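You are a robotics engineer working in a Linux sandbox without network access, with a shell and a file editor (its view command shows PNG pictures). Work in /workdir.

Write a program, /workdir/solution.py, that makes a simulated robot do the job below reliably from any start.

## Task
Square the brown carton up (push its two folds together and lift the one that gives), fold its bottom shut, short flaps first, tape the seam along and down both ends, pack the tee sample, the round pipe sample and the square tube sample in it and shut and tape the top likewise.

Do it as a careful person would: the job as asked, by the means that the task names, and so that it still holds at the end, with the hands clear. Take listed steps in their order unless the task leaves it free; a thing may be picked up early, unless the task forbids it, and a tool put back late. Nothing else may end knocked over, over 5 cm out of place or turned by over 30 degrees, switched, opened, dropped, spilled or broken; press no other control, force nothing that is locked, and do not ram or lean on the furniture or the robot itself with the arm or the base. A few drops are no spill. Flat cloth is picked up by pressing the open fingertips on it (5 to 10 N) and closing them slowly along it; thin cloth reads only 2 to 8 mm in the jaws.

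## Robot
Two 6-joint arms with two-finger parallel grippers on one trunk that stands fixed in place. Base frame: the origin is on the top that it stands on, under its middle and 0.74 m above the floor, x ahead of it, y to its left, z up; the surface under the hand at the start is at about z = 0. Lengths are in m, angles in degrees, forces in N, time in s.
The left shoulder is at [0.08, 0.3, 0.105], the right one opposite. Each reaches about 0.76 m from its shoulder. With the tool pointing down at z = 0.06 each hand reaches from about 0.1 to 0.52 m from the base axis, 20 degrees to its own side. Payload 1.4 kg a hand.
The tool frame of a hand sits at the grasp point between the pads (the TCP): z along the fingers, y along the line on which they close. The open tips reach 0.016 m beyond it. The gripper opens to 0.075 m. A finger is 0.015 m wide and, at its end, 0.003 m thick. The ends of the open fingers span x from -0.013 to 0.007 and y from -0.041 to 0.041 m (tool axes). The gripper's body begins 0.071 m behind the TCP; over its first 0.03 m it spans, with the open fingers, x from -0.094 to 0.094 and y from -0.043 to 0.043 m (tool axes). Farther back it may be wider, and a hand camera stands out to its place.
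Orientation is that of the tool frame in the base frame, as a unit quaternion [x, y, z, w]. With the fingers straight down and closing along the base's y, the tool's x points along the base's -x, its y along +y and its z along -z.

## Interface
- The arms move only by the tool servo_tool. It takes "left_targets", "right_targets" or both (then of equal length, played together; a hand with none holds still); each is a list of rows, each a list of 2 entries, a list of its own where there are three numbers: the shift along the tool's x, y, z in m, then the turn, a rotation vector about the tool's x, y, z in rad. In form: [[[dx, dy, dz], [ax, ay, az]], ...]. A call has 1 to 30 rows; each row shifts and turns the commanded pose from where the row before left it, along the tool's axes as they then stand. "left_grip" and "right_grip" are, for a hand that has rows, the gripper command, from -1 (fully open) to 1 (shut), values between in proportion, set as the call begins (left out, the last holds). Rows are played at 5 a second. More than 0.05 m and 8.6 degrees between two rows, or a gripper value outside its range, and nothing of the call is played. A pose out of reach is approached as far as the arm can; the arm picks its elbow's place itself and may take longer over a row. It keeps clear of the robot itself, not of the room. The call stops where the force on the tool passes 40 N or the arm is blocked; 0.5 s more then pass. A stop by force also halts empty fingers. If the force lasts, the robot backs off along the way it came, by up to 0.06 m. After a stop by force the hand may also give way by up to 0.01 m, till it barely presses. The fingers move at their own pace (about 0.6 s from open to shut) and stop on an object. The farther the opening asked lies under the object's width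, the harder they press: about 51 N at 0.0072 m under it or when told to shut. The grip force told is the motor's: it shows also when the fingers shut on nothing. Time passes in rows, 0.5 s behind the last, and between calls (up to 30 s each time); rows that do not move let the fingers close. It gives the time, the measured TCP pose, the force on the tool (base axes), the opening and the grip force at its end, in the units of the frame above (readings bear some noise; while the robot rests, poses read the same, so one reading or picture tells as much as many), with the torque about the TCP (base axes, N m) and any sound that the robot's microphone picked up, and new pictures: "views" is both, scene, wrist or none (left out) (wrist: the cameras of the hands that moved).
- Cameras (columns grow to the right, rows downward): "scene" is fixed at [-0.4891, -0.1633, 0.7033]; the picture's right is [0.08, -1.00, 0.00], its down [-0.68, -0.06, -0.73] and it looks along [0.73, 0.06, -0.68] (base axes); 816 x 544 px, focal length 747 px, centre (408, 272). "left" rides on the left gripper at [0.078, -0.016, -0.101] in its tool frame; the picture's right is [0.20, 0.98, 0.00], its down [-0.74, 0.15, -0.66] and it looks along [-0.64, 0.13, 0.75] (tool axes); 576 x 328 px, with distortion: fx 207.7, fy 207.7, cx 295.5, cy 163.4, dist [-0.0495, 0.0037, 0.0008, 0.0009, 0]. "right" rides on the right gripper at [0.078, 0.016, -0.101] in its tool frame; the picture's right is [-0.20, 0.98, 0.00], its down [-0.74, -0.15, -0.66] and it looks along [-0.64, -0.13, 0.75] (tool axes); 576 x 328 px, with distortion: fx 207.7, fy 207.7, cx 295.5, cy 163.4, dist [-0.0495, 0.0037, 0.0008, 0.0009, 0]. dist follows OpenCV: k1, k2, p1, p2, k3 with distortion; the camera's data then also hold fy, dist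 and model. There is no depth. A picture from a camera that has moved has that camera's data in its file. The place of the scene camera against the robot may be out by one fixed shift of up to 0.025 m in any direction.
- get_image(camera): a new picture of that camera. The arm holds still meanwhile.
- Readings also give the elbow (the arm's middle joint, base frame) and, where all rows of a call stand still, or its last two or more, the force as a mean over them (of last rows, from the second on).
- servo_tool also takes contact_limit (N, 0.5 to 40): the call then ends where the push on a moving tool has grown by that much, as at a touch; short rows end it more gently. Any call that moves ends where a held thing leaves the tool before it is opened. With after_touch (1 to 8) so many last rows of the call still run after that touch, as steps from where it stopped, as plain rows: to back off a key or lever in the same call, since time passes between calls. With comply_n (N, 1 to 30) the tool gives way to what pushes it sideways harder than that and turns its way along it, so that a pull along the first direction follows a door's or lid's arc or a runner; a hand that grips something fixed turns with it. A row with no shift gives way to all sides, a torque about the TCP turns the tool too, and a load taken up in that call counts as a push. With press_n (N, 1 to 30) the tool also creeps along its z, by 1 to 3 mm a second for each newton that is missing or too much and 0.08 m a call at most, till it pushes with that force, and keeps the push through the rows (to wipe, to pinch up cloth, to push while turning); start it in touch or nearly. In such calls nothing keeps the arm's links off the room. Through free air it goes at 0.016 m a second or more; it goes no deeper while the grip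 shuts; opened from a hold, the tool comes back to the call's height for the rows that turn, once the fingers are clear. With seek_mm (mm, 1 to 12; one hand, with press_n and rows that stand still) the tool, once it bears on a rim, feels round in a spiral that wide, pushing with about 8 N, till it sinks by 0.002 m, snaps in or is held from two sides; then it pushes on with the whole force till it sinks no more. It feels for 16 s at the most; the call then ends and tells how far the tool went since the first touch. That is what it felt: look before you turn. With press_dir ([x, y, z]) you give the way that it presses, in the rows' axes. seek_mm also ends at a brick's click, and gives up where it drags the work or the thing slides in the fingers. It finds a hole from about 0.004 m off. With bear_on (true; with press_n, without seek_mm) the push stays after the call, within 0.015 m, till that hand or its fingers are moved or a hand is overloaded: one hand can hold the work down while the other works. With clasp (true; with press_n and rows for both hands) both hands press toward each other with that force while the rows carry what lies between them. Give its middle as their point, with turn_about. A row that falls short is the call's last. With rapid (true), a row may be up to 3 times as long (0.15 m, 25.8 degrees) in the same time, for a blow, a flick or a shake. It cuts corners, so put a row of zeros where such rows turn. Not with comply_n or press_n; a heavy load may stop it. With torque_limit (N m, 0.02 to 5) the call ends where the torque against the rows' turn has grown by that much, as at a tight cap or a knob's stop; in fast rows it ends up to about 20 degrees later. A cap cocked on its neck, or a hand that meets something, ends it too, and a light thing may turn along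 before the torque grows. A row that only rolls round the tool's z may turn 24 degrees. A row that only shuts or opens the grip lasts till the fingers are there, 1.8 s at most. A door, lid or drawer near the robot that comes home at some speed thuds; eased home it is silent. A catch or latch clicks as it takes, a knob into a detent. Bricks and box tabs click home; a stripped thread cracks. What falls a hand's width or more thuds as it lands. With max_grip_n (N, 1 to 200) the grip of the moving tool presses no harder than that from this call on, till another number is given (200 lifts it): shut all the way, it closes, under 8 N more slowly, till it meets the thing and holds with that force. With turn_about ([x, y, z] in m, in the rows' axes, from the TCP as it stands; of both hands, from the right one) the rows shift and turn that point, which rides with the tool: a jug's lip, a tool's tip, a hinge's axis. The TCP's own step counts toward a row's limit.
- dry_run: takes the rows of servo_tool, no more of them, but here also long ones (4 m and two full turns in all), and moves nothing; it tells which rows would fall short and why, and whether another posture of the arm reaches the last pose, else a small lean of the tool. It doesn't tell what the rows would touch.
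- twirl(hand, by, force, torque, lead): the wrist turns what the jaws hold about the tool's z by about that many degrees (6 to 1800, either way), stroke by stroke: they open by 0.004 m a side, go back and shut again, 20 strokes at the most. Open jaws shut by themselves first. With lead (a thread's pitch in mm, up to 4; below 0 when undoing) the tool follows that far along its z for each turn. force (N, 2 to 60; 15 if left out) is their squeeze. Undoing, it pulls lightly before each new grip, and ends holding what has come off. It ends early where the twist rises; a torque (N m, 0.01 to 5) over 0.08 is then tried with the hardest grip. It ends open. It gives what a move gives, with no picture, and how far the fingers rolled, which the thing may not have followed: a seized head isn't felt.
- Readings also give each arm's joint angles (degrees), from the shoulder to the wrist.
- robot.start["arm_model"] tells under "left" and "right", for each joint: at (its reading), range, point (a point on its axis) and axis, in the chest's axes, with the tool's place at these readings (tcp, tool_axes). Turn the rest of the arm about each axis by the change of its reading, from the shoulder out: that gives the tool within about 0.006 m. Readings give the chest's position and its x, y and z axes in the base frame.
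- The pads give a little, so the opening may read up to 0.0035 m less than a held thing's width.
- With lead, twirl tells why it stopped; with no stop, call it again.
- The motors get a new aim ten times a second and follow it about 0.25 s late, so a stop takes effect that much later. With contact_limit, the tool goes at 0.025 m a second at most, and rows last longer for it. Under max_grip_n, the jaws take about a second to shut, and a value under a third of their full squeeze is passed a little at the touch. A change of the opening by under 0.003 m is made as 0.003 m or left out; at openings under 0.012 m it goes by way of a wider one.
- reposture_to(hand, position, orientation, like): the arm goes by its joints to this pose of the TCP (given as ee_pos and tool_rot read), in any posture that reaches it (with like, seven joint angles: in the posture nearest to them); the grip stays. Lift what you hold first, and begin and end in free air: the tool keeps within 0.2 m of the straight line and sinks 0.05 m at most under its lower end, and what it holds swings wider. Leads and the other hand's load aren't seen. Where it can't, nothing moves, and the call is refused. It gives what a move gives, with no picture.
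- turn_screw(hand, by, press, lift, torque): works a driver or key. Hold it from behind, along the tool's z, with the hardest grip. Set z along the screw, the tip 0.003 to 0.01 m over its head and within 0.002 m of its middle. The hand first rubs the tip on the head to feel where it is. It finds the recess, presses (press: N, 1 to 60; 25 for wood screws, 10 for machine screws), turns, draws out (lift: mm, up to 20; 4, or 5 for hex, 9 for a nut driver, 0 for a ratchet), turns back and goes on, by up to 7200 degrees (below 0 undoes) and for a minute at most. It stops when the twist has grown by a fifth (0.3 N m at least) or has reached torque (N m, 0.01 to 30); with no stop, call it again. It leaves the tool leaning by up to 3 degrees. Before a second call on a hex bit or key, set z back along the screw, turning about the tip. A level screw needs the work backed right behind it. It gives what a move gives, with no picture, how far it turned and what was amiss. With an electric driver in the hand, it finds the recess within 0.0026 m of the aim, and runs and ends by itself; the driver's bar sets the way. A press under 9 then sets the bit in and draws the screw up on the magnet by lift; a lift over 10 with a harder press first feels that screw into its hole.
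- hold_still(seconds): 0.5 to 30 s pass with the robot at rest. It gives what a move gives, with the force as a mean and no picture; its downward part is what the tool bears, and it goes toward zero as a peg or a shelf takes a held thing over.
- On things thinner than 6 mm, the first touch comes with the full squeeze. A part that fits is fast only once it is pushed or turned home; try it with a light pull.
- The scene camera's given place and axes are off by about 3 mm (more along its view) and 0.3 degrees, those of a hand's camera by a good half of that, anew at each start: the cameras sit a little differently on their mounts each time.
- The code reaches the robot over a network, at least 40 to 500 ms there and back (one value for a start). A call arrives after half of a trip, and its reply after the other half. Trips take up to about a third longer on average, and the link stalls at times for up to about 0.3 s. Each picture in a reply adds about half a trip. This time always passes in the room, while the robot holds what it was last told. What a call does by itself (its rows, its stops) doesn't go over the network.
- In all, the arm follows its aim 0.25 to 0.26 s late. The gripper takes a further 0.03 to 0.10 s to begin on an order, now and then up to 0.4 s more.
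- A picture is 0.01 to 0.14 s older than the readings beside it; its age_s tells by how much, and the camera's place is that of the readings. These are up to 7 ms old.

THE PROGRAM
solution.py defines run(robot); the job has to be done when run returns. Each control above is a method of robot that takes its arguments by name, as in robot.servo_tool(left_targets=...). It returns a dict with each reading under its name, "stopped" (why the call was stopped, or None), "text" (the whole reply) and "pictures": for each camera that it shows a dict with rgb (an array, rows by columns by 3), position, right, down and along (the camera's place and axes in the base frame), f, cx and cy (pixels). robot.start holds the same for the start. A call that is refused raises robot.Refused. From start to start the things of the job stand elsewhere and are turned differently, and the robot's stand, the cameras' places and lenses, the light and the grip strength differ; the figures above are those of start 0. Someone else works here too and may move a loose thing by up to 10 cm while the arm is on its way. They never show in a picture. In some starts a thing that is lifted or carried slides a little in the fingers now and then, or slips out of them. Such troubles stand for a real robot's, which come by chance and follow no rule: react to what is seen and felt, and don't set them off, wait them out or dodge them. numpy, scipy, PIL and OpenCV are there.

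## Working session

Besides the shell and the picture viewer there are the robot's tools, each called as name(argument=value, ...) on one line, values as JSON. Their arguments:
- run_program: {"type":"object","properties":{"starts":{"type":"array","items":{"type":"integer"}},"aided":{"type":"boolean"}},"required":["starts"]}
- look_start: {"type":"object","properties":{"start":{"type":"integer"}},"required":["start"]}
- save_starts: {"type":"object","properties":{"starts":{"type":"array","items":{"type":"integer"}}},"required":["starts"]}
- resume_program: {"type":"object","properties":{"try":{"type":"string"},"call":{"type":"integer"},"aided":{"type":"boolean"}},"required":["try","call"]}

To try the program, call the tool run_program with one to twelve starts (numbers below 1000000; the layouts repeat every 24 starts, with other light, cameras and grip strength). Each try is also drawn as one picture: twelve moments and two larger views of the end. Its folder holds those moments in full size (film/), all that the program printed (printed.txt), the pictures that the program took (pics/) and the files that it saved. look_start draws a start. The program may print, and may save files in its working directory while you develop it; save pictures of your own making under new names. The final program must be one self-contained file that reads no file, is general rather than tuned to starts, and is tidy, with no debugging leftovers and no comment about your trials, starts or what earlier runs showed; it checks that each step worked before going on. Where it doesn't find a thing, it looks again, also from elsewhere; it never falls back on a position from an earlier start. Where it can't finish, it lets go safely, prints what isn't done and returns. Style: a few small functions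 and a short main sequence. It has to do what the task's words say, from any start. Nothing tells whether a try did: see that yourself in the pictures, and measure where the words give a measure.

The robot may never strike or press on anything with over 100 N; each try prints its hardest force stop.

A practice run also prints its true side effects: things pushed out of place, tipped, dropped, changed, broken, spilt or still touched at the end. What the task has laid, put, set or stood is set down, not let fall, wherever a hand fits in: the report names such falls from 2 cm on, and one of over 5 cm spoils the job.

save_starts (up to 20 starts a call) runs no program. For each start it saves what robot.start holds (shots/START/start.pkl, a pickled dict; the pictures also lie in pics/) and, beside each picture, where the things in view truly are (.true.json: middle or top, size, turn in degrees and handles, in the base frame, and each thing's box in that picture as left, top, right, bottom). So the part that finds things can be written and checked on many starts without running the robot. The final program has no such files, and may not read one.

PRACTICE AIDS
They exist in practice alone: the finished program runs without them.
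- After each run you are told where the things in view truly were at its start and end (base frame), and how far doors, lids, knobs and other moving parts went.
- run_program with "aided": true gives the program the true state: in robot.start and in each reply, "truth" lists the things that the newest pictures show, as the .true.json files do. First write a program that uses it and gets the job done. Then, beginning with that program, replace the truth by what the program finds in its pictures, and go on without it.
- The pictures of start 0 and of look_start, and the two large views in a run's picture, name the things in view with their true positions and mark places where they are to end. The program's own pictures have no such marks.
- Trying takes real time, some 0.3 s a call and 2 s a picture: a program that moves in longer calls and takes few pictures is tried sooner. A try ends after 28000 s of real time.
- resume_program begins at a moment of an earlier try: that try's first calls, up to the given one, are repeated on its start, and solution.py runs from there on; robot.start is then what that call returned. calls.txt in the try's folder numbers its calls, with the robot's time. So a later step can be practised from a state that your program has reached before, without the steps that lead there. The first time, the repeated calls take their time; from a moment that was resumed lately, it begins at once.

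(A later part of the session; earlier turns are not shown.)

```bash
cd /workdir; cat src/f_handle.py src/y_main.py src/k_pack.py
```

```text
# ---------------------------------------------------------------- handling things

REST = {L: V(-75, -35, 95, 60, 0, 0), R: V(-45, -35, 95, 60, 0, 0)}


def withdraw(b, h):
    b.travel(h, fk(h, REST[h]))


def bring(b, goals, gaps=()):
    """Takes the hands to their goals one after the other, the second first out of the way if need be."""
    for i, (h, goal) in enumerate(goals.items()):
        idle = not i and not b.push[OTHER[h]]
        gap = dict(gaps).get(h)
        if idle and b.room(h, ik(h, goal)[0], list(b.solids), tips=.03) < min(.015, b.fit(h, [goal], ['arm'], None)):
            withdraw(b, OTHER[h])
        try:
            b.travel(h, goal, gap)
        except Blocked:
            if not idle:
                raise
            withdraw(b, OTHER[h])
            b.travel(h, goal, gap)


def see(b, *guesses, least=.6):
    """Finds a thing anew and gives the guess that fits. Where the cameras don't show it, they look from elsewhere."""
    thing, views = guesses[0], b.look()
    middle, found = xf(thing.pose, Z * (.1 if thing.name == 'carton' else .02)), find(b, guesses, views, least=least)
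    for i, (h, slant, roll) in enumerate(((R, .6, 0), (L, .7, 0), (R, 1, 70), (L, 1, -70), (R, .3, -70))):
        if not found and not b.push[h] + b.borne[h] and norm(middle - BASE[h]) < .85:
            b.solids[thing.name] = [part for guess in guesses for part in guess.solids(guess.x)]
            with suppress(Blocked):
                views += glance(b, h, middle, slant, .3, roll) + b.look('scene')
                span, enough = tuple(thing.span + V(.02, .02, 3) * i), least - (least - .45) * i / 4
                found = find(b, guesses, views, span, least=enough) or find(b, guesses, views[-2:], span, least=least)
    found = found or find(b, guesses, views, least=.38)
    if not found:
        note(b, thing)
        raise Trouble(f'the {thing.name} is not to be seen')
    return found


def inspect(b, thing):
    """Finds a small thing anew from close by."""
    with suppress(Blocked):
        b.peer(R, xf(thing.pose, Z * .02), unit((thing.pose[:3, 3] - BASE[R]) * (1, 1, 0)) * .5 - Z, .24)
    see(b, thing)


def approach(b, thing, plan, gaps=()):
    """Brings the hands to the poses of plan(), and does so anew if the thing has been moved meanwhile."""
    for _ in range(4):
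        before = thing.pose
        bring(b, plan(), gaps)
        in_view = find(b, [thing], b.look(), least=.5)
        if not in_view:
            see(b, thing, least=.5)
        moved, turned = dist(thing.pose, before)
        if moved < .012 and (wrap(turned, 180) ** 2 < 36 or isinstance(thing, Pipe)):
            return None if in_view else bring(b, plan(), gaps)
    raise Trouble(f'the {thing.name} does not stay put')


def clearance(b, P, skip=()):
    """How far the points of a thing stay from the robot's stand and from other things."""
    return np.min([g.min(-1) for g in off_stand(P, .012).values()] + [outside(P, 0, b.obstacles(skip))], 0)


def backed(M, by=.03):
    """The tool pose from which to go to M."""
    return shift(M, (Z - M[..., :3, 2]) * by)


def eased(M):
    """The right hand's pose M, leaning outward where its wrist would have to bend too far."""
    q = ik(R, M)[0]
    lean = rz(q[..., 0]) @ ry(-.6 * np.clip(q[..., 3] - 78, 0, 20)) @ rz(-q[..., 0])
    return T(M[..., :3, 3], lean @ M[..., :3, :3])


def unladen(b, **solids):
    """The robot as it would be with empty hands, and with these obstacles changed."""
    other = copy(b)
    other.load, other.solids = dict.fromkeys(BASE, NOTHING), {**b.solids, **solids}
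    return other


def grasp_room(b, thing, M, opening, skip=()):
    return b.fit(R, [M, eased(backed(M))], (thing.name, 'arm', *skip), opening)


def best_grasp(b, thing, upright=False, skip=()):
    """How much room the right hand has to take the thing, by which grasp, and how that is varied."""
    def best(grasp):
        def room(*x):
            return grasp_room(b, thing, thing.pose @ grasp.pose(*x), grasp.opening, skip)

        x = choose(room, grasp.usual, grasp.span, .006 if thing is b.gun else .012)
        return min(room(*x), .012) - .0001 * norm(x - grasp.usual) / 5, grasp, x

    return max(map(best, thing.grasps(upright)), key=lambda choice: choice[0])


def pick(b, thing, upright=False):
    """Takes the thing with the right hand."""
    def plan():
        choice[:] = _, grasp, x = best_grasp(b, thing, upright)
        return {R: eased(backed(thing.pose @ grasp.pose(*x)))}

    choice = []
    approach(b, thing, plan, {R: thing.grasps(upright)[0].opening})
    above, (room, grasp, x) = plan()[R], choice
    print('#grasp', thing.name, I(x * V(1000, 1, 1, 1)), round(float(room), 3))
    if room < -.008:
        raise Blocked(f'no room to take the {thing.name}')
    if dist(above, b.goal[R])[1] > 20:
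        bring(b, {R: above})
    M = thing.pose @ grasp.pose(*x)
    b.move(R, lerp(M, above, .6))
    b.settle(R)
    b.move(R, M, .01)
    b.settle(R)
    b.grip(R, 1)
    b.say('grip', R)
    if abs(b.gap(R) + .001 - grasp.width) > .004:
        raise Trouble(f'the {thing.name} was missed')
    if thing.home is None:
        thing.home = thing.x.copy()
    b.held = thing, inv(grasp.pose(*x * (1, 0, 1, 0)))
    b.load[R] = np.c_[xf(b.held[1], thing.balls[:, :3]), thing.balls[:, 3]]
    b.borne[R] = [(Z * thing.weight, b.load[R][:4, :3].mean(0) * .6 + b.held[1][:3, 3] * .4)]
    del b.solids[thing.name]
    b.move(R, above, .012)


def lower(b, M):
    """Lowers what the right hand holds till it stands, with the hand at about M."""
    b.move(R, lerp(M, eased(shift(M, Z * .06)), .33), .02)
    b.settle(R)
    b.move(R, shift(M, Z * .008), .006)
    b.borne[R] = []
    b.move(R, shift(b.touch(R, M), Z * -.001))
    b.say('set', R)


def release(b, wider):
    """Opens the right hand by so much, and notes where the thing from it is."""
    thing, hold = b.held
    pose = b.pose(R) @ hold
    thing.x = V(*pose[:2, 3], yaw_of(pose))
    b.held, b.load[R], b.borne[R] = None, NOTHING, []
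    note(b, thing)
    b.grip(R, jaws(min(b.gap(R) + wider, .075)))


def put(b, pose):
    """Sets what the right hand holds down on the bench."""
    M = pose @ inv(b.held[1])
    bring(b, {R: eased(shift(M, Z * .06))})
    lower(b, M)
    release(b, .035)
    b.move(R, eased(backed(b.goal[R])), .015)


def free_spot(b, usual, span, zone=(), need=lambda pose: 1):
    """A pose on the open bench and outside the zone where the right hand can set what it holds, and the room there."""
    def room(x, y, yaw):
        pose = flat(x, y, yaw)
        P, r = xf(pose, thing.balls[:, :3]), thing.balls[:, 3]
        inland = (b.bench[1] - P[..., :4, :] @ b.bench[0].T).min((-1, -2)) - .045
        return np.minimum(need(pose), np.min([inland, outside(P, r, b.obstacles()) - .01, outside(P, r, zone) + .015,
                                              grasp_room(bare, thing, pose @ inv(hold), .06)], 0))

    (thing, hold), bare = b.held, unladen(b)
    x = choose(room, usual, span, .012)
    print('#spot', thing.name, I(x * MM), round(float(room(*x)), 3))
    return flat(*x), room(*x)


def within(thing, zone):
    return outside(xf(thing.pose, thing.balls[:, :3]), thing.balls[:, 3], zone) < -.012


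def set_aside(b, thing, zone):
    """Moves the thing out of the zone, if it lies there."""
    if within(thing, zone):
        pick(b, thing)
        place = b.pose(R) @ b.held[1]
        put(b, free_spot(b, (*place[:2, 3], yaw_of(place)), (.35, .35, 90), zone)[0])
        see(b, thing, least=.5)


# ---------------------------------------------------------------- the job

STEPS = (('finding the things', survey), ('making room', make_room), ('squaring the carton up', square_up),
         ('turning it bottom up', turn_bottom_up), ('folding its bottom', shut), ('taping its bottom', tape),
         ('turning it upright', turn_upright), ('packing the tee', lambda b: pack(b, Tee)),
         ('packing the pipe', lambda b: pack(b, Pipe)), ('packing the tube', lambda b: pack(b, Tube)),
         ('folding its top', shut), ('taping its top', tape), ('putting things back', tidy))


def let_go(b):
    """Takes the force off, backs the hands away and sets down what the right one holds."""
    b.relax(L, R)
    if b.held and b.gap(R) < .002:
        release(b, .03)
    for h in BASE:
        with suppress(Trouble):
            b.goal[h] = b.pose(h)
            if not (h == R and b.held) and b.now[h + '_gripper_force'] > 10 and b.gap(h) > .0005:
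                b.grip(h, jaws(min(b.gap(h) + .02, .075)))
            b.move(h, backed(b.goal[h], .025), .01)
    with suppress(Trouble):
        withdraw(b, L)
    with suppress(Trouble):
        if b.held:
            put(b, free_spot(b, b.held[0].x, (.1, .1, 45))[0])
        withdraw(b, R)


def review(b):
    """Finds the carton anew after a trouble, whatever has become of it."""
    c, guesses = b.carton, []
    if c.height == LYING and not c.lower.any():
        guesses = [c.but(angle=a) for a in (2, 30, 55, 90)] + [c.but(FOLDING, 88, height=BOTTOM_UP)]
    elif c.height == LYING or (c.height == BOTTOM_UP and c.x[4:].min() > 80):
        guesses = turned(c.but(FOLDING))
    b.carton, views = see(b, c, *guesses), b.look()
    for i in range(4) if b.carton.height else ():
        guesses = [b.carton.folded(i, a) for a in (3, 30, 55, 92) if abs(a - b.carton.x[4 + i]) > 15]
        b.carton = find(b, [b.carton] + guesses, views, (.01, .01, 3)) or b.carton


def attempt(b, step):
    """Does a step, up to four times over; gives the last trouble if it never worked."""
    for again in range(4):
        try:
            if again and step is not survey:
                review(b)
            return step(b)
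        except Trouble as why:
            trouble = why
            b.oops(why)
            let_go(b)
    return trouble


def job(b):
    for i, (name, step) in enumerate(STEPS):
        if i < b.done: continue
        trouble = attempt(b, step)
        if trouble:
            print(f'Not done: {", ".join(name for name, _ in STEPS[i:])} ({trouble}).')
            return
        b.done = i + 1; b.mark(f's{i}')
        if i == b.last: return
    print('The carton is packed and taped.')


# ---------------------------------------------------------------- packing

BERTHS = {Tee: (.047, 10), Pipe: (-.047, 0), Tube: (.005, 0)}     # across the carton, and how the hand leans there


def fetch(b, thing):
    """Takes a sample straight from above. One that lies too far off for that is first set down nearer."""
    for _ in range(3):
        see(b, thing, least=.5)
        if best_grasp(b, thing, True)[0] > .002:
            return pick(b, thing, True)
        if best_grasp(b, thing, skip=(Gun.name, *b.samples))[0] < -.002:
            draw_near(b)
        bring_closer(b, thing)
    raise Trouble(f'the {thing.name} cannot be taken from above')


def pack(b, kind):
    """Sets a sample down in the middle of the carton's length, where the short flaps will pass over it."""
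    def inside(y, z, lean):
        return b.carton.pose @ T((0, y, z), rx(lean) @ pointing(0, 90))

    thing, (y, lean) = b.samples[kind.name], BERTHS[kind]
    withdraw(b, L)
    fetch(b, thing)
    approach(b, b.carton, lambda: {R: inside(.005, .24, 19)})
    b.settle(R)
    M = inside(y, .007, lean) @ T(-b.held[1][:3, 3] * (0, 1, 1))
    way = [inside(.005, .24, 19), inside(.005, .17, 8), inside(0, .125, 0), shift(M, Z * .045)]
    for pose in way:
        b.move(R, pose, .015)
        b.settle(R)
        b.say('in', R)
    lower(b, M)
    if dist(b.pose(R), M)[0] > .016:
        raise Trouble(f'the {thing.name} does not go down into the carton')
    release(b, .009)
    del b.samples[thing.name], b.solids[thing.name]
    for pose in way[::-1]:
        b.move(R, pose, .015)
```

```bash
cd /workdir; cat src/a_geo.py
```

```text
"""Square a flat carton up, shut and tape its bottom, pack three samples, shut and tape its top."""
from contextlib import suppress
from copy import copy
from itertools import combinations, product

import cv2
import numpy as np
from scipy.linalg import block_diag
from scipy.spatial import ConvexHull
from scipy.spatial.transform import Rotation

rad, deg, norm = np.radians, np.degrees, np.linalg.norm


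class Trouble(Exception):
    """A step did not work."""


class Blocked(Trouble):
    """A hand cannot get where it should; nothing has moved."""


class Short(Trouble):
    """A hand fell short of a pose without meeting anything."""


# ---------------------------------------------------------------- geometry (m, degrees, 4x4 poses)

def V(*a):
    return np.stack(np.broadcast_arrays(*a), -1).astype(float)


def unit(v):
    return np.asarray(v, float) / norm(v)


def wrap(a, period=360):
    return (a + period / 2) % period - period / 2


def turn(axis, angle):
    i, j = (axis + 1) % 3, (axis + 2) % 3
    M = np.zeros(np.shape(angle) + (3, 3))
    M[..., axis, axis] = 1
    M[..., i, i] = M[..., j, j] = np.cos(rad(angle))
    M[..., j, i] = np.sin(rad(angle))
    M[..., i, j] = -M[..., j, i]
    return M


def rx(a):
    return turn(0, a)


def ry(a):
    return turn(1, a)


def rz(a):
    return turn(2, a)


def rot(v):
    return Rotation.from_rotvec(v).as_matrix()


def rotvec(M):
    return Rotation.from_matrix(M).as_rotvec()


def T(p=(0, 0, 0), axes=np.eye(3)):
    M = np.zeros(np.broadcast_shapes(np.shape(p)[:-1], np.shape(axes)[:-2]) + (4, 4))
    M[..., :3, :3], M[..., :3, 3], M[..., 3, 3] = axes, p, 1
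    return M


def inv(M):
    return np.linalg.inv(M)


def xf(M, P):
    """Points P, given in the frame (or frames) M, in the outer frame."""
    P = np.asarray(P, float)
    return P @ np.swapaxes(M[..., :3, :3], -1, -2) + (M[..., None, :3, 3] if P.ndim > 1 else M[..., :3, 3])


def shift(M, d):
    return T(d) @ M


def frame(z, x):
    z = unit(z)
    x = unit(np.asarray(x, float) - z * (z @ np.asarray(x, float)))
    return np.stack([x, np.cross(z, x), z], 1)


def flat(x, y, yaw, z=0):
    return T(V(x, y, z), rz(yaw))


def yaw_of(M):
    return deg(np.arctan2(M[1, 0], M[0, 0]))


def lerp(A, B, t):
    return T(A[:3, 3] + (B[:3, 3] - A[:3, 3]) * t, A[:3, :3] @ rot(rotvec(A[:3, :3].T @ B[:3, :3]) * t))


def dist(A, B):
    return norm(A[:3, 3] - B[:3, 3]), deg(norm(rotvec(A[:3, :3].T @ B[:3, :3])))


def line(A, B, step=.03, angle=7):
    d, a = dist(A, B)
    n = max(1, int(np.ceil(max(d / step, a / angle))))
    return [lerp(A, B, (i + 1) / n) for i in range(n)]


def to_segment(P, A, B):
    d = (B - A)[..., None, :]
    P = P - A[..., None, :]
    t = np.clip((P * d).sum(-1) / (d * d).sum(-1), 0, 1)
    return norm(P - t[..., None] * d, axis=-1)


def solid(M, normals, offsets):
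    """A convex obstacle: its outward normals and their offsets."""
    N = np.asarray(normals, float) @ M[:3, :3].T
    return N, np.asarray(offsets, float) + N @ M[:3, 3]


def box(M, lo, hi):
    return solid(M, np.vstack([np.eye(3), -np.eye(3)]), np.r_[hi, -np.asarray(lo)])


def outside(P, radii, solids):
    """How far the balls P stay outside the solids."""
    gaps = [((P @ N.T - d).max(-1) - radii).min(-1) for N, d in solids]
    return np.min(gaps + [np.ones(P.shape[:-2])], 0)


def grid(*axes):
    return np.array(np.meshgrid(*axes), float).reshape(len(axes), -1).T


def optimise(score, middle, span, step, count):
    """The numbers within the span around the middle for which score(*numbers) is highest."""
    rng = np.random.default_rng(0)
    tries = middle + np.vstack([0 * span, rng.uniform(-1, 1, (count, len(span))) * span])
    for size in (.8, .55, .35, .2, .1, 0):
        best = tries[np.argsort(-score(*tries.T))[:30]]
        tries = np.vstack([best, np.repeat(best, 12, 0) + rng.normal(size=(12 * len(best), len(span))) * step * size])
        tries = np.clip(tries, middle - span, middle + span)
    return tries[0]


def choose(room, usual, span, enough=.025):
    """Numbers near the usual ones for which room(*numbers) is enough, or else as large as can be."""
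    usual, span = V(*usual), V(*span)
    return optimise(lambda *x: np.minimum(room(*x), enough) - .008 * norm((V(*x) - usual) / span, axis=-1),
                    usual, span, span / 3, 800)


# ---------------------------------------------------------------- the arms

L, R = 'left', 'right'
OTHER = {L: R, R: L}
BUILT = {L: V(.06, .3, .105), R: V(.06, -.3, .105)}
BASE = dict(BUILT)                              # where the arms stand by the latest pictures
LO = {L: V(-173, -88, 2, -88, -88, -118), R: V(-148, -88, 2, -88, -88, -118)}
HI = {L: V(148, 118, 175, 88, 88, 118), R: V(173, 118, 175, 88, 88, 118)}
UPPER, FORE, BEND, LINK = .264, np.hypot(.245, .06), deg(np.arctan2(.06, .245)), .074
FLANGE, REACH = ry(90), V(.044, 0, .1663)
STIFF = V(80, 80, 80, 10, 10, 10)               # N m per rad
BIAS = V(3, 3, 3, 12, 12, 6)                    # the most by which a joint's aim is corrected
END = V(.002, 0, .016)                          # the end of the shut fingers
TIP = T(-END)
X, Y, Z = np.eye(3)


def pointing(head, pitch, roll=0):
    """Axes of a tool that points toward head and down by pitch; unrolled, its camera is underneath."""
    return rz(head) @ ry(pitch) @ rx(roll) @ FLANGE


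def tip(S, p, *angles):
    """The tool pose that has the fingers' end at p, pointing so, in the frame S."""
    return S @ T(p, pointing(*angles)) @ TIP


def chain(h, q):
    """Tool pose and shoulder, elbow and the two wrist points, for one or many sets of joint angles."""
    q1, q2, q3, q4, q5, q6 = np.moveaxis(q, -1, 0)
    A = rz(q1)
    B = A @ ry(q2 + q3 + q4 - 90)
    s = BASE[h] + A[..., 0] * .02
    e = s + (A @ ry(q2))[..., 2] * UPPER
    w = e + (A @ ry(q2 + q3 - BEND))[..., 2] * FORE
    c = w + B[..., 0] * LINK
    axes = B @ rz(-q5) @ rx(q6) @ FLANGE
    return T(c + axes @ REACH, axes), s, e, w, c


def fk(h, q):
    return chain(h, np.asarray(q, float))[0]


def ik(h, M):
    """Joint angles for one or many tool poses, and how far they stay within the limits."""
    M = np.asarray(M)
    c = M[..., :3, 3] - M[..., :3, :3] @ REACH - BASE[h]
    q1 = deg(np.arctan2(c[..., 1], c[..., 0]))
    A = rz(-q1) @ M[..., :3, :3] @ FLANGE.T
    q5 = -deg(np.arcsin(np.clip(A[..., 1, 0], -1, 1)))
    pitch = wrap(deg(np.arctan2(-A[..., 2, 0], A[..., 0, 0])) - 60) + 60
    A = rz(q5) @ ry(-pitch) @ A
    radius = np.hypot(c[..., 0], c[..., 1])
    out = radius - .02 - LINK * np.cos(rad(pitch))
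    up = c[..., 2] + LINK * np.sin(rad(pitch))
    span = np.hypot(out, up)
    g = np.arccos(np.clip((span ** 2 - UPPER ** 2 - FORE ** 2) / (2 * UPPER * FORE), -1, 1))
    q2 = deg(np.arctan2(out, up) - np.arctan2(FORE * np.sin(g), UPPER + FORE * np.cos(g)))
    q3 = deg(g) + BEND
    q = np.stack([q1, q2, q3, pitch + 90 - q2 - q3, q5, deg(np.arctan2(A[..., 2, 1], A[..., 1, 1]))], -1)
    return q, np.min([np.minimum(q - LO[h], HI[h] - q).min(-1), (UPPER + FORE - span) * 1000, (radius - .05) * 400], 0)


def jacobian(h, q):
    M, s, e, w, c = chain(h, q)
    side = rz(q[..., 0])[..., 1]
    axes, points = (np.stack(np.broadcast_arrays(*rows), -1) for rows in (
        (Z, side, side, side, np.cross(side, c - w) / LINK, M[..., :3, 2]), (BASE[h], s, e, w, c, c)))
    return np.concatenate([np.cross(axes, M[..., :3, 3:] - points, axis=-2), axes], -2)


def lead(h, q, force, at=END):
    """By how much the joints must be aimed beyond q to exert the force at this point of the tool."""
    force, arm = np.broadcast_arrays(force, fk(h, q)[..., :3, :3] @ at)
    wrench = np.concatenate([force, np.cross(arm, force)], -1)
    return deg((wrench[..., None] * jacobian(h, q)).sum(-2) / STIFF)


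def slack(q):
    """How far friction leaves each joint behind its aim. It grows with the weight that the joint bears."""
    out = np.sin(rad(np.cumsum(q[..., 1:4], -1) - (0, BEND, 0)))
    borne = abs(out @ [(0, 1, 0, 0, 0, 0), (0, .53, .65, 0, 0, 0), (0, .15, .2, .45, 0, 0)])
    return V(.36, .2, .3, .85, .82, .8) + borne


def joint_line(h, a, b, pace):
    """Tool poses along a straight line of the joints."""
    probe = fk(h, np.linspace(a, b, 21))
    n = 20 / pace * max(max(d / .04, t / 7.5) for d, t in map(dist, probe, probe[1:]))
    return list(fk(h, np.linspace(a, b, int(n) + 3))[1:])


def hand_balls(h, gap):
    """Centres and radii of balls that fill the hand, the two fingertips first."""
    g, k = gap / 2, .016 if h == R else -.016
    half = [(0, g, .004, .011), (-.018, g + .005, -.04, .026), (-.06, .025, -.074, .035)]
    return np.array([(x, y * side, z, r) for x, y, z, r in half for side in (1, -1)]
                    + [(.08, k, -.11, .024), (.03, 0, -.1, .02), (-.044, 0, -.14, .04)])


def skim(h, axes, normal):
    """By how many degrees the shut hand stands off a face with this normal that its fingertips touch."""
    k = .016 if h == R else -.016
    corners = np.vstack([grid([.007, -.06], [-.027, .027], [-.052]), grid([-.094], [-.043, .043], [-.065]),
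                         grid([.1], [k - .022, k + .022], [-.1])]) - END
    return deg(np.arcsin(((corners / norm(corners, axis=1)[:, None]) @ np.swapaxes(axes, -1, -2) @ normal).min(-1)))


def arm_balls(h, q, hand):
    """Centres and radii of balls that fill the hand (first) and the arm, with shoulder and elbow."""
    M, s, e, w, c = chain(h, q)
    links = [c, w] + [e + (w - e) * t for t in np.arange(0, 1, .17)] + [s + (e - s) * t for t in (.2, .45, .7)]
    P = np.concatenate([xf(M, hand[:, :3]), np.stack(links, -2)], -2)
    return P, np.r_[hand[:, 3], .042, .042, [.035] * 9], s, e


def stand():
    """Ends and radii of the camera post and of the feet of the arms."""
    return {'foot': (0 * Z, .055 * Z, .048), 'pole': (.1 * Z, V(-.195, 0, .6), .035),
            **{h: (p - .105 * Z, p - .015 * Z, .065) for h, p in BASE.items()}}


def off_stand(P, radii):
    return {k: to_segment(P, a, b) - r - radii for k, (a, b, r) in stand().items()}
```

```bash
cd /workdir; cat src/d_things.py
```

```text
# ---------------------------------------------------------------- the things

LONG, SHORT, FLAP, WALL = .11, .075, .075, .004     # half sides within the carton, a flap's length, the card
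LYING, BOTTOM_UP, UPRIGHT = 0, .127, .053           # the height of the middle of the walls
SHUT = V(94, 90, 94, 90)
HINGE = V(.0465, .0505, .0465, .0505)               # from the middle of the walls to the hinge of each flap


class Grasp:
    """Jaws that open so far and shut to this width, in the frame S on a thing.

    The hand may vary its place along S, its head, its pitch and its roll by the span."""

    def __init__(self, S, pitch, span, width, opening, aside=0):
        self.S, self.usual, self.span = S, (0, 0, pitch, 0), span
        self.width, self.opening, self.aside = width, opening, aside

    def pose(self, along, head, pitch, roll):
        return self.S @ T(V(along, 0, 0), pointing(head, pitch, roll)) @ T(Y * self.aside)


class Thing:
    """Something on the bench at x (place, turn and what else may vary), with shapes, their poses and colour probes.

    A probe is a set of points with a score each for bench, card, orange, red, green and plain."""
    spread, span, parts = V(.02, .02, 8), V(.13, .13, 30), T()[None]
    home = None                                     # where it was before the robot moved it
    contrast = 1                                    # how much of its outline stands out

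    def __init__(self, *x):
        self.x = V(*x)

    @property
    def pose(self):
        return flat(*self.x[:3])

    def poses(self, x):
        return np.broadcast_to(flat(*x) @ self.parts, (len(self.shapes), 4, 4))

    def solids(self, x):
        return [solid(M, s.normals, s.offsets) for s, M in zip(self.shapes, self.poses(x))]


class Leaflet(Thing):
    name, contrast, parts = 'leaflet', .58, T([(0, -.0965, 0), (0, 0, 0)], rx(V(-26.8, 0)))
    shapes = [block((-.21, 0, 0), (.21, .001, .297), PLAIN, .02),
              block((-.21, -.096, 0), (.21, .096, .001), PLAIN, .02)]
    probes = [(xf(parts[0], grid(np.linspace(-.2, .2, 9), [0], np.linspace(.008, .285, 7))), (-2, .5, .5, 0, -1, .5)),
              (xf(parts[0], grid([-.15, -.05, .05, .15], [0], [.05, .07, .17, .19])), (-1, .8, .8, 0, -1, -.4)),
              (xf(parts[0], grid(np.linspace(-.2, .2, 9), [0], [.008])), (-1, -.5, -1, -1, -1, .4)),
              (grid(np.linspace(-.24, .24, 11), [-.112], [0]), (.7, .3, 0, 0, 0, -.7)),
              (grid([-.235, .235], [-.1, -.08], [0]), (.5, .2, 0, 0, 0, -.5))]

    def solids(self, x):
        return [solid(flat(*x), [X, -X, Z, (0, -.893, .451), (0, .977, .214), -Y], [.21, .21, .266, .087, .094, .097])]


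class Gun(Thing):
    name = 'tape gun'
    shapes = [drum(.038, .01, .053, .005, .053, ORANGE), drum(.038, .01, .037, .005, .055, RED),
              block((-.153, -.028, .015), (-.028, -.006, .043), RED, .008)]
    probes = [(grid(np.linspace(-.145, -.04, 8), [-.017], [.035]), (-.5, -.5, 0, 1, -.5, -.3)),
              (grid([.02, .056], [-.008, .028], [.055]), (-.3, -.3, 0, .6, -.3, -.2)),
              (rz(np.arange(0, 360, 45))[:, :, 0] * .045 + (.038, .01, .052), (-.4, 0, .6, 0, -.4, -.2))]

    balls = np.array([(.141, -.05, .029, .028), (.093, -.021, .029, .03), (.038, .01, .029, .058)]
                     + [(x, -.017, .029, .022) for x in (-.04, -.075, -.11, -.14)])
    weight, span = 4.2, V(.13, .13, 60)

    def solids(self, x):
        return [box(flat(*x), (-.154, -.03, 0), (0, 0, .045)), box(flat(*x), (-.02, -.063, 0), (.154, .063, .058))]

    def grasps(self, upright):
        return [Grasp(T((-.062, -.018, .023), rz(175)), 80, (.008, 1, 15, 28), .022, .06)]


class Carton(Thing):
    """x goes on with the angle of its walls and those of its upper flaps. It lies as long as its height is 0."""
    name, height, lower = 'carton', LYING, np.zeros(4)
    spread = V(.02, .02, 8, 6, 2, 2, 2, 2)
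    shapes = ([block((0, -w, -h), (WALL, w, h), CARD) for w, h in zip((SHORT, LONG) * 2, HINGE)]
              + [block((-WALL / 2, WALL - w, 0), (WALL / 2, w - WALL, FLAP), CARD) for w in (SHORT, LONG) * 4])

    def but(self, pose=None, angle=None, upper=None, **others):
        """A guess at the carton after a change."""
        guess = copy(self)
        guess.x = np.r_[self.x[:3] if pose is None else (*pose[:2, 3], yaw_of(pose)),
                        self.x[3] if angle is None else angle, self.x[4:] if upper is None else upper]
        vars(guess).update(others)
        return guess

    def folded(self, flap, angle):
        return self.but(upper=np.where(np.arange(4) == flap, angle, self.x[4:]))

    def poses(self, x):
        """Poses of the walls (facing +x, +y, -x, -y), their upper flaps and their lower flaps."""
        side = rz(-x[3])[:, 0] * SHORT
        middle = T(Z * self.height) if self.height else T(ry(-x[3])[:, 0] * SHORT + Z * WALL, rx(-90))
        walls = flat(*x[:3]) @ middle @ T([X * LONG, -side, -X * LONG, side], rz(V(90 - x[3], 90, 270 - x[3], 270)))
        return np.concatenate([walls] + [walls @ T(axes=rx(a)) @ T(V(WALL / 2, 0, HINGE), ry(-bent))
                                         for a, bent in ((0, x[4:]), (180, self.lower))])

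    @property
    def probes(self):
        P = marks(self.shapes, self.poses(np.r_[0, 0, 0, self.x[3:]]))
        middle, half = (P.max(0) + P.min(0)) / 2, (P.max(0) - P.min(0)) / 2
        rim = grid(*[np.linspace(-1, 1, 7)] * 2, [0])
        return [(middle + (P[::len(P) // 70] - middle) * .9, (-1.5, 1, 1, 0, -.5, -.5)),
                (rim[abs(rim).max(1) == 1] * (half + .012) + middle * (1, 1, 0), (.3, -.3, 0, 0, 0, 0))]


class Sample(Thing):
    """A grey piece of metal; half is half its size, and width is what the jaws hold of it."""
    spread, span, weight = V(.015, .015, 15), V(.13, .13, 90), 1

    @property
    def probes(self):
        ring = grid(*[np.linspace(-1, 1, 5)] * 2, [0])
        P = marks(self.shapes, self.poses(np.zeros(3)))
        return [(P[::3] * .8 + Z * .003, (-1, -1, -1, -1, -1, 1)),
                (ring[abs(ring).max(1) == 1] * (self.half + .007), (.5, 0, 0, 0, 0, -.5))]

    @property
    def balls(self):
        return V(V(-1, 0, 1) * (self.half[0] - self.half[1]), 0, self.half[2], self.half[1] + .004)

    def solids(self, x):
        return [box(flat(*x), self.half * (-1, -1, 0), self.half * (1, 1, 2))]

    def grasps(self, upright):
        z, span = (self.half[2] * 2 - .003, (.001, 1, 7, 3)) if upright else (self.half[2] + .007, (.018, 28, 55, 12))
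        return [Grasp(T(Z * z, rz(head)), 90, span, self.width, self.width + .04) for head in (0, 180)]


class Tee(Sample):
    name, half, width = 'tee sample', V(.04, .024, .018), .005
    shapes = [block((-.04, -.024, 0), (.04, .024, .005), PLAIN, .006),
              block((-.04, -.0025, 0), (.04, .0025, .036), PLAIN, .006)]


class Pipe(Sample):
    name, half = 'round pipe sample', V(.024, .024, .019)
    shapes = [drum(0, 0, .024, 0, .038, PLAIN)]

    def grasps(self, upright):
        """Upright, it is taken by its wall."""
        z, *way = (.036, (.0001, 90, 7, 3), .006, .024, .022) if upright else (.026, (.0001, 90, 55, 12), .048, .075)
        return [Grasp(T(Z * z, rz(head - self.x[2])), 90, *way) for head in (0, 180)]


class Tube(Sample):
    name, half, width = 'square tube sample', V(.045, .015, .015), .03
    shapes = [block((-.045, -.015, 0), (.045, .015, .03), PLAIN, .006)]


class Held(Thing):
    """A thing in a hand that is at a known pose; x is by how much it has slipped and turned there."""
    spread = V(.004, .004, .004, 2.5, 6, 2.5)

    def __init__(self, hand, thing, hold):
        super().__init__(*np.zeros(6))
        self.hand, self.shapes, self.hold = hand, thing.shapes, hold

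    def slipped(self, x):
        return T(x[:3], rot(rad(x[3:]))) @ self.hold

    def poses(self, x):
        return np.broadcast_to(self.hand @ self.slipped(x), (len(self.shapes), 4, 4))


def locate(b, thing, views, x, play):
    """Fits the thing's numbers and the robot's misreadings together; gives the share of outline met first."""
    n, strain = len(x), np.zeros(len(DOUBT))
    for h, pushes in b.push.items():
        strain[SLOT[h]:][:9] = sum(norm(force) for force, _ in pushes + b.borne[h]) / 15
    doubt = b.doubt + np.diag(DOUBT * strain) ** 2
    for view in views:
        view.screens = [] if isinstance(thing, (Carton, Leaflet)) else b.solids.get('carton', [])
    x, spread, share = refine(views, thing.shapes, lambda x: (thing.poses(x[:n]), [v.camera(x[n:]) for v in views]),
                              np.r_[x, b.fix], block_diag(np.diag(thing.spread ** 2), doubt), play)
    return share, x[:n], x[n:], spread[n:, n:]


def seek(b, thing, views, span, play):
    """The best fit for the thing within the span around where it was last."""
    def vacant(x, y):
        return outside(V(x, y, .003)[..., None, :], 0, taken) > 0

    taken = b.obstacles([thing.name, 'clutter', 'wall']) if isinstance(thing, Sample) else []
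    fit = locate(b, thing, views, thing.x, play)
    if fit[0] > (.7 * thing.contrast if norm(fit[1][:2] - thing.x[:2]) < .015 else .85) and vacant(*fit[1][:2]):
        return fit
    b.align(views)
    span, step, probes = V(*span), np.minimum(V(*span) / 4, (.025, .025, 12)), thing.probes
    x = optimise(lambda *x: suit(views, probes, flat(*x)) + 9 * vacant(*x[:2]), thing.x[:3], span, step,
                 int(np.prod(1 + 2 * span / step)))
    fits = fit, locate(b, thing, views, np.r_[x, thing.x[3:]], play)
    return max(((share * vacant(*x[:2]), x, *rest) for share, x, *rest in fits), key=lambda fit: fit[0])


def note(b, thing):
    b.solids[thing.name] = thing.solids(thing.x)


def find(b, guesses, views, span=None, play=.02, least=.3):
    """Gives that guess at a thing which the views bear out best, and notes where it is. None if they show none."""
    fits = [(seek(b, guess, views, span or guess.span, play), guess) for guess in guesses]
    (share, x, fix, doubt), thing = max(fits, key=lambda fit: fit[0][0])
    if share < least * thing.contrast:
        return None
    thing.x, thing.share = x, share
    note(b, thing)
    if share > .7 and not b.held and not any(b.push.values()):
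        b.correct(fix, doubt)
    return thing
```

```bash
cd /workdir; ls runs | tail -30 | tr '\n' ' '; for s in 6 4; do echo "== $s"; awk '/MARK s9/,0' runs/086_start$s/printed.txt | cut -c1-210 | head -40; done
```

```text
083_start12 084_start12 085_start0 085_start1 085_start10 085_start12 086_start0 086_start1 086_start11 086_start13 086_start19 086_start2 086_start23 086_start3 086_start4 086_start5 086_start6 086_start9 087_start0 087_start1 087_start10 087_start13 087_start16 087_start19 087_start2 087_start20 087_start3 087_start4 087_start6 087_start9 == 6
== 4
```

```bash
cd /workdir; cat src/i_tape.py; cat dev/harness.py | head -120
```

```text
# ---------------------------------------------------------------- taping

ROLLER = T((.141, -.05, .029), rz(-5))      # on the gun
RIM = LONG + WALL + .0125                   # where the roller runs on an end wall


def seam(c):
    """The frame of the seam: x runs from the right end, where the tape starts, to the left one."""
    return c.pose @ T(Z * (c.height + HINGE[FAR] + WALL / 2), rz(180))


def gun_at(Q, x, z, slope):
    """The gun with its roller at x and z of the seam Q, and its handle leading and rising by slope."""
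    return Q @ T((x, 0, z), ry(-slope) @ frame(Y, -X)) @ inv(ROLLER)


def check_hold(b):
    """Looks how the gun sits in the fingers."""
    load, b.load[R] = b.load[R], NOTHING
    views, b.load[R] = b.look(), load
    held = Held(b.pose(R), *b.held)
    share, x, _, _ = locate(b, held, views, held.x, .02)
    print('#hold', round(share, 2), I(x * V(1000, 1000, 1000, 1, 1, 1)))
    if share < .3 or b.gap(R) < .015:
        raise Trouble('the tape gun has slipped')
    b.held = b.gun, held.slipped(x)


def hold_seam(b):
    """The open left hand presses both long flaps flat, and leans against the gun that is to come."""
    c = b.carton
    b.move(L, on_top(c, -.04, 0, .045, 0, 42), .01)
    for z, force, gap in ((.025, 4, .06), (.01, 10, .049), (0, 15, .042), (0, 19, .042)):
        b.push[L] = [(-Z * force, END)]
        b.play({L: line(b.goal[L], on_top(c, -.04, 0, z, 0, 45), .004)}, {L: jaws(gap)})
    b.say('hold', L)
    b.carton = see(b, c.but(upper=np.full(4, 90)))
    b.press(L, c.pose[:3, :3] @ V(3, 0, -19))


def hold_aside(b):
    """The left hand makes way for the gun, and holds the carton down by its far edge."""
    c = b.carton
    b.relax(L)
    b.move(L, on_top(c, -.04, 0, .03, 0, 45), .01)
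    angles = choose(lambda *x: b.fit(L, [on_top(c, -.035, .06, z, *x) for z in (0, .03)], ('carton', 'arm')),
                    (-48, 40), (12, 10), .004)
    print('#aside', I(angles))
    b.move(L, on_top(c, -.035, .06, .03, *angles), grip=1)
    b.settle(L)
    b.move(L, on_top(c, -.035, .06, 0, *angles), .008)
    for share in (.5, 1):
        b.press(L, c.pose[:3, :3] @ V(-2.5, 0, -16) * share)
    b.say('side', L)


def stroke(b):
    """Rolls the tape up the right end, along the seam and down the left end, and tilts the gun to cut it."""
    def roll(x, z, slope, ahead=0, down=0):
        b.push[R] = [(Q[:3, 0] * ahead - Z * down, roller)]
        b.play({R: line(b.goal[R], gun_at(Q @ T(steer), x, z, slope) @ inv(hold), .006, 3)})
        b.gunsay(Q, (x, z, slope, ahead, down), roller)
        x, y, z = xf(inv(Q) @ b.pose(R), roller)
        if abs(y) > .025 or (abs(x) < .1 and z < -.012):
            raise Trouble('the tape gun is off its way')
        steer[1] = np.clip(steer[1] - .6 * y, -.015, .015)
        return x, z

    Q, hold, steer = seam(b.carton) @ T(Y * -.004 * (b.carton.height == BOTTOM_UP)), b.held[1], np.zeros(3)
    roller = xf(hold, ROLLER[:3, 3])
    for ahead in (0, 2.5, 5, 5):
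        roll(-RIM, -.06, 93, ahead)
    for z in (-.045, -.028):
        wall = roll(-RIM, z, 92, 5, -2)[0]
    for up in np.arange(-.016, .03, .004):
        x, z = roll(wall, up, 90, 4.5, -2)
        if x > wall + .012 and z > -.005:
            break
    z = roll(max(x + .004, -.105), z, 86, 2, 5)[1]
    z = roll(-.085, z, 80, 0, 9)[1]
    x, z = roll(-.06, z, 72, 0, 10)
    hold_aside(b)
    b.mark('aside')
    aim = -.06
    while x < .085 and aim < .13:
        aim += np.clip((.095 - x) / 2, .008, .028)
        x, z = roll(aim, z, 66 - 120 * aim, 0, 10)
    for aim in np.arange(aim, .17, .005):
        if roll(aim, z, 54, 0, 5.5)[1] < z - .003:
            break
    z -= .0125
    roll(RIM + .002, z, 44)
    for first in np.arange(.002, .03, .004):
        if roll(RIM, z - first, 38, -2)[1] < z - .005:
            break
    for depth in (first, max(first, .03), .06):
        roll(RIM, z - depth, 38, -4.5, depth > first)
    for slope in (46, 54, 60, 66, 72):
        roll(RIM, z - .06, slope, -4.5)
        if 'snap' in b.now['text']:
            break
    roll(RIM + .025, z - .06, slope)
    roll(RIM + .025, .045, 66)
    b.relax(L, R)
    b.move(L, backed(b.goal[L], .022), .012)


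def bare(b, views):
    """Where the tape belongs, from end to end: 1 where the views show none, 0 where they do, else not a number."""
    Q, leg = seam(b.carton), np.linspace(-.04, -.008, 4)
    P = np.vstack([V(-.114, 0, leg), V(np.linspace(-.1, .1, 17), 0, 0), V(.114, 0, leg[::-1])])
    normals = np.where(P[:, 2:] < 0, X * np.sign(P[:, :1]), Z) @ Q[:3, :3].T
    across = xf(Q, P + V(-.05, -.01, .01, .05)[:, None, None] * Y)
    votes = []
    for view in views:
        view.screens = []
        r, _, blue = view.logs(1)
        tint, rays = view.at(r - blue, view.pixels(across)), view.pose[:3, 3] - across[1]
        clear = ~view.hidden(across) & (tint > .27) & ((rays * normals).sum(1) > .25 * norm(rays, axis=1))
        strip, card = (np.where(clear[k], tint[k], np.nan) for k in ([1, 2], [0, 3]))
        votes.append(np.fmax(*strip) - np.fmin(*card) - abs(np.nan_to_num(card[0] - card[1])))
    print('#tint', I(np.nan_to_num(np.fmax.reduce(votes), nan=-9.9) * 10))
    return np.heaviside(.14 - np.fmax.reduce(votes), 0)


def taped(b):
    """Whether the tape runs along the seam and down both ends."""
    b.carton = see(b, *[b.carton.but(upper=(94, a, 94, a)) for a in (90, 53)])
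    Q, views = seam(b.carton), b.look()
    for h, x, way in ((L, .114, -X - Z * .7), (R, -.114, X - Z * .7), (L, .04, -Z), (R, -.04, -Z)):
        if np.isnan(bare(b, views)[slice(12, None) if h == L else slice(13)]).any():
            with suppress(Blocked):
                b.peer(h, xf(Q, (x, 0, -.02)), Q[:3, :3] @ way, .22)
                views += b.look(h, 'scene')
    parts = np.split(bare(b, views), (4, 10, 15, 21))
    return b.carton.x[4 + NEAR] > 80 and all((part == 0).sum() >= max(1, (part == 1).sum()) for part in parts)


def tape(b):
    """Tapes the seam on top. After the second one the gun goes back where it was found."""
    if b.carton.x[4 + NEAR] > 80 and taped(b):
        return
    slide(b, TAPING)
    pick(b, b.gun)
    rest = b.gun.home if b.carton.height == UPRIGHT else b.gun.x
    approach(b, b.carton, lambda: {R: gun_at(seam(b.carton), -.16, -.06, 93) @ inv(b.held[1]),
                                   L: on_top(b.carton, -.045, 0, .07, 0, 36)}, {L: .071})
    b.settle(L, R)
    check_hold(b)
    b.gunsay(seam(b.carton), (0,) * 5, xf(b.held[1], ROLLER[:3, 3]))
    b.move(R, gun_at(seam(b.carton), -.16, -.06, 93) @ inv(b.held[1]))
    hold_seam(b)
    b.settle(R)
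    b.mark('held')
    stroke(b)
    withdraw(b, L)
    put(b, free_spot(b, rest, (.02, .02, 12))[0])
    b.mark('put')
    if not taped(b):
        raise Trouble('the tape does not cover the seam')

# ---- development harness (not part of the final program)
import pickle,time,base64,zlib,traceback
np.set_printoptions(precision=4,suppress=True,linewidth=200)
def I(v): return '('+','.join(str(int(round(x))) for x in v)+')'
MM=V(1000,1000,1)
def pack_(o):
    if isinstance(o,Thing): return ('THING',type(o).__name__,{k:pack_(v) for k,v in o.__dict__.items() if k not in('shapes',)})
    if isinstance(o,dict): return {k:pack_(v) for k,v in o.items()}
    if isinstance(o,list): return [pack_(v) for v in o]
    if isinstance(o,tuple) and o and isinstance(o[0],Thing): return [pack_(v) for v in o]
    return o
def unpack(o):
    if isinstance(o,tuple) and len(o)==3 and isinstance(o[0],str) and o[0]=='THING': t=globals()[o[1]].__new__(globals()[o[1]]);t.__dict__.update(unpack(o[2]));return t
    if isinstance(o,dict): return {k:unpack(v) for k,v in o.items()}
    if isinstance(o,list): return [unpack(v) for v in o]
    return o
class Dev(Job):
    done=0
    @property
    def last(s): return LAST
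    def oops(s,e):
        print('TROUBLE',f'#{s.n}',e,[f'{f.name}:{f.lineno}' for f in traceback.extract_tb(e.__traceback__)][1:-1]);s._oops=getattr(s,'_oops',0)+1
        if s._oops>OOPS: raise KeyError('enough')
    def __init__(s,robot,state=None):
        Job.__init__(s,robot);s.n=0;s.truth={};s._log=[];s._views=[];s._marks={}
        if state and state['bias'][L].ndim==1: state['bias']={h:np.zeros((2,6)) for h in BASE}
        if state: state.pop('r',0);state.pop('seen',0);s.__dict__.update(unpack(state));BASE.update({h:BUILT[h]+s.fix[SLOT[h]+6:][:3] for h in BASE})
        if s.held: s.held=(s.samples.get(s.held[0].name,s.gun),s.held[1])
        s.note(s.now)
    def note(s,r):
        if 'truth' not in r and 'time' not in r: return
        s._seen={t['name']:t for t in r.get('truth',[]) or []};s.truth.update(s._seen)
    def snap(s):
        d=pack_({k:v for k,v in s.__dict__.items() if k not in('robot','now') and not k.startswith('_')})
        d['seen']=s._seen;d['r']={k:v for k,v in s.now.items() if k not in('pictures','truth','text')};return pickle.loads(pickle.dumps(d))
    def mark(s,name): s._marks[name]=s.snap();print(f'== {name} @{s.n} t{s.now["time"]:.0f}',carton_state(s))
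    def call(s,control,**a):
        if s.now['time']>TCAP: raise KeyError('enough time')
        r=Job.call(s,control,**a);s.n+=1;s.note(r)
        msg=[l for l in r.get('text','').split('\n') if 'out of reach' in l or 'stopped' in l or 'sound' in l or ('heard' in l and 'rip' not in l and 'snap' not in l)]
        if control=='dry_run' and ('short by' in r['text'] or not hasattr(s,'_dry')): s._dry=1;print('   dry',r['text'][:200].replace('\n',' '));msg=0
        if msg: print(f'   >>#{s.n}',[l[:40]+'..'+l[-110:] if len(l)>160 else l for l in msg])
        s._log.append(pickle.loads(pickle.dumps(dict(n=s.n,seen=s._seen,r={k:v for k,v in s.now.items() if k not in('pictures','truth','text')},goal=s.goal,fix=s.fix,push=s.push,sent=s.sent,side=s.side,bias=s.bias))));return r
    def view(s,name,picture):
        v=Job.view(s,name,picture);v.n=s.n
        if SAVE: s._views.append((s.n,name,dict(picture,rgb=cv2.imencode('.png',picture['rgb'])[1]),dict(s.snap(),bare=0,inland=0)))
        return v
    def play(s,paths,grips=(),**o):
        for h,p in paths.items():
            q,m=ik(h,p)
            if m.min()<0: print('! reach',h,I(q[m.argmin()]),round(m.min(),1),int(m.argmin()),len(p))
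            keep=s.load[h];s.load[h]=keep[:0];c=s.room(h,q,skip=[k for k in s.solids if k not in('leaflet','wall')]+['arm'],tips=.05).min();s.load[h]=keep
            if c<-.005: print(f'! room #{s.n}',h,round(c,3))
        Job.play(s,paths,grips)
    def force(s,h): return np.array(s.now.get(h+'_mean force',s.now[h+'_wrist_force']))
    def say(s,tag,*hs):
        print(f'#{s.n} {tag}',*[f'|{h[0]} p{I(s.pose(h)[:3,3]*1000)} e{I((s.pose(h)-s.goal[h])[:3,3]*1000)} a{I(deg(rotvec(s.pose(h)[:3,:3]@s.goal[h][:3,:3].T)))} F{I(s.force(h))} g{s.gap(h)*1000:.0f}' for h in hs],carton_state(s))
    def gunsay(s,Q,a,roller):
        o='';t=s._seen.get('red tape gun');M=cpose(s) if s._seen and 'MOCK' not in globals() else None
        if t and M is not None:
            n=M[:3,2]*np.sign(M[:3,2]@Q[:3,1]);c,h=[(V(*p)-M[:3,3])@n for p in(t['centre'],t['handles'][0])];o=f'Y{(c+1.57*(c-h))*1000:.0f} lean{deg((h-c)/.092):.0f} d{I(Q[:3,:3].T@(t["centre"]-xf(s.pose(R)@s.held[1],Z*.029))*1000)} C{I(xf(inv(Q),M[:3,3])[:2]*1000)}{wrap(yaw_of(M)-yaw_of(Q),180):.0f}'
        snd=[l for l in s.now.get('text','').split('\n') if l.startswith('heard')]
        print(f'#{s.n}',I(V(*a)*(1000,1000,1,1,1)),'ro',I(xf(inv(Q)@s.pose(R),roller)*1000),'F',I(Q[:3,:3].T@s.force(R)),o,*[l[7:] for l in snd])
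SAVE=True;LAST=99;OOPS=5;TCAP=3500
def part(b,n): return b._seen.get(('brown carton '+n).strip())
def W(b):
    for k in('left','right','back'):
        t=part(b,k+' wall')
        if t: return 180-t['now'] if k=='back' else t['now']
    return 90
def cpose(b):
    """true pose of the carton: origin mid of the walls, x to the right wall, y to the top, z to the back wall"""
    w=rad(W(b));s=V(np.cos(w),0,np.sin(w));n=V(s[2],0,-s[0])
    Q={'left wall':(V(-.11,0,0)-n*.002,n),'right wall':(V(.11,0,0)+n*.002,-n),'back wall':(s*.075+V(0,0,.002),V(0,0,-1)),'':(-s*.075-V(0,0,.002),V(0,0,1))};P={k:v[0] for k,v in Q.items()}
    for w,(p,n) in Q.items():
        w=w.split(' ')[0] or 'front'
        for e,k in(('top',1),('bottom',-1)):
            t=part(b,f'{w} {e} flap')
            if t: a=rad(t['now']);P[f'{w} {e} flap']=p+n*.0375*np.sin(a)+V(0,k*((.0465 if w in('left','right') else .0505)+.0375*np.cos(a)),0)
    K=[k for k in P if part(b,k)]
    if len(K)<3: return None
    A=np.array([P[k] for k in K],float);B=np.array([part(b,k)['centre'] for k in K])
    r=Rotation.align_vectors(B-B.mean(0),A-A.mean(0))[0].as_matrix();return T(B.mean(0)-r@A.mean(0),r)
def carton_state(b):
    if 'MOCK' in globals() or not b._seen: return ''
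    g=lambda n:(f"{part(b,n)['now']:.0f}" if part(b,n) else '?');o=f'W{W(b):.1f}'
    for e in('bottom','top'):
        f='/'.join(g(f'{w} {e} flap') for w in('left','right','front','back'))
        if f.strip('-0?/'): o+=' '+e[0].upper()+f
    M=cpose(b)
    if M is not None: o+=f" C{I(M[:3,3]*1000)}{I(Rotation.from_matrix(M[:3,:3]).as_euler('ZYX',degrees=True))}"
    return o
def true_x(b,t):
    if t.name=='carton':
        M=cpose(b)
        if M is None: return None
        w=W(b) if (M[2,2]>.7 or M[2,1]>.7) else 180-W(b)
        p=M[:3,3]-(0 if t.height else M[:3,0]*.075*np.cos(rad(w)));return V(*p[:2],yaw_of(M),w)
    k=[v for n,v in b._seen.items() if t.name in n and not t.name=='carton']
    return V(*k[0]['centre'][:2],k[0].get('yaw',0)) if k else None
_find=find
def find(b,ts,views,*a,**k):
    t0=time.time();ok=t=_find(b,ts,views,*a,**k)
    if not ok: print(f'#{b.n} NOT FOUND {ts[0].name} {len(views)}v');return ok
    x=true_x(b,t)
    if VERB: print(f'#{b.n} find {t.name} {len(views)}v {t.share:.2f} {I(t.x*np.r_[MM,[1]*(len(t.x)-3)]) if t.name=="carton" else I(t.x*MM)}',f'g{ts.index(t)}'*(len(ts)>1),'' if x is None else f'err {I((t.x[:2]-x[:2])*1000)}{I(wrap(t.x[2:len(x)]-x[2:],180))}')
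    return ok
VERB=True
def run(robot):
    st=None
    if 'STATES' in globals():
        S=[pickle.loads(zlib.decompress(base64.b64decode(x))) for x in STATES];st=min(S,key=lambda s:abs(s['r']['time']-robot.start['time'])+norm(np.subtract(s['r']['right_ee_pos'],robot.start['right_ee_pos'])))
    b=Dev(robot,st)
    try: job(b)
    except Trouble as e: print('TROUBLE',e,[f'{f.name}:{f.lineno}' for f in traceback.extract_tb(e.__traceback__)][1:-1])
    except Exception as e: print('ENOUGH' if 'enough' in str(e) else traceback.format_exc())
    b.mark('end');pickle.dump({'log':b._log,'views':b._views,'marks':b._marks},open('log.pkl','wb'));print('\n'+' '*2500)
_identify=identify
def identify(b,p,views):
```

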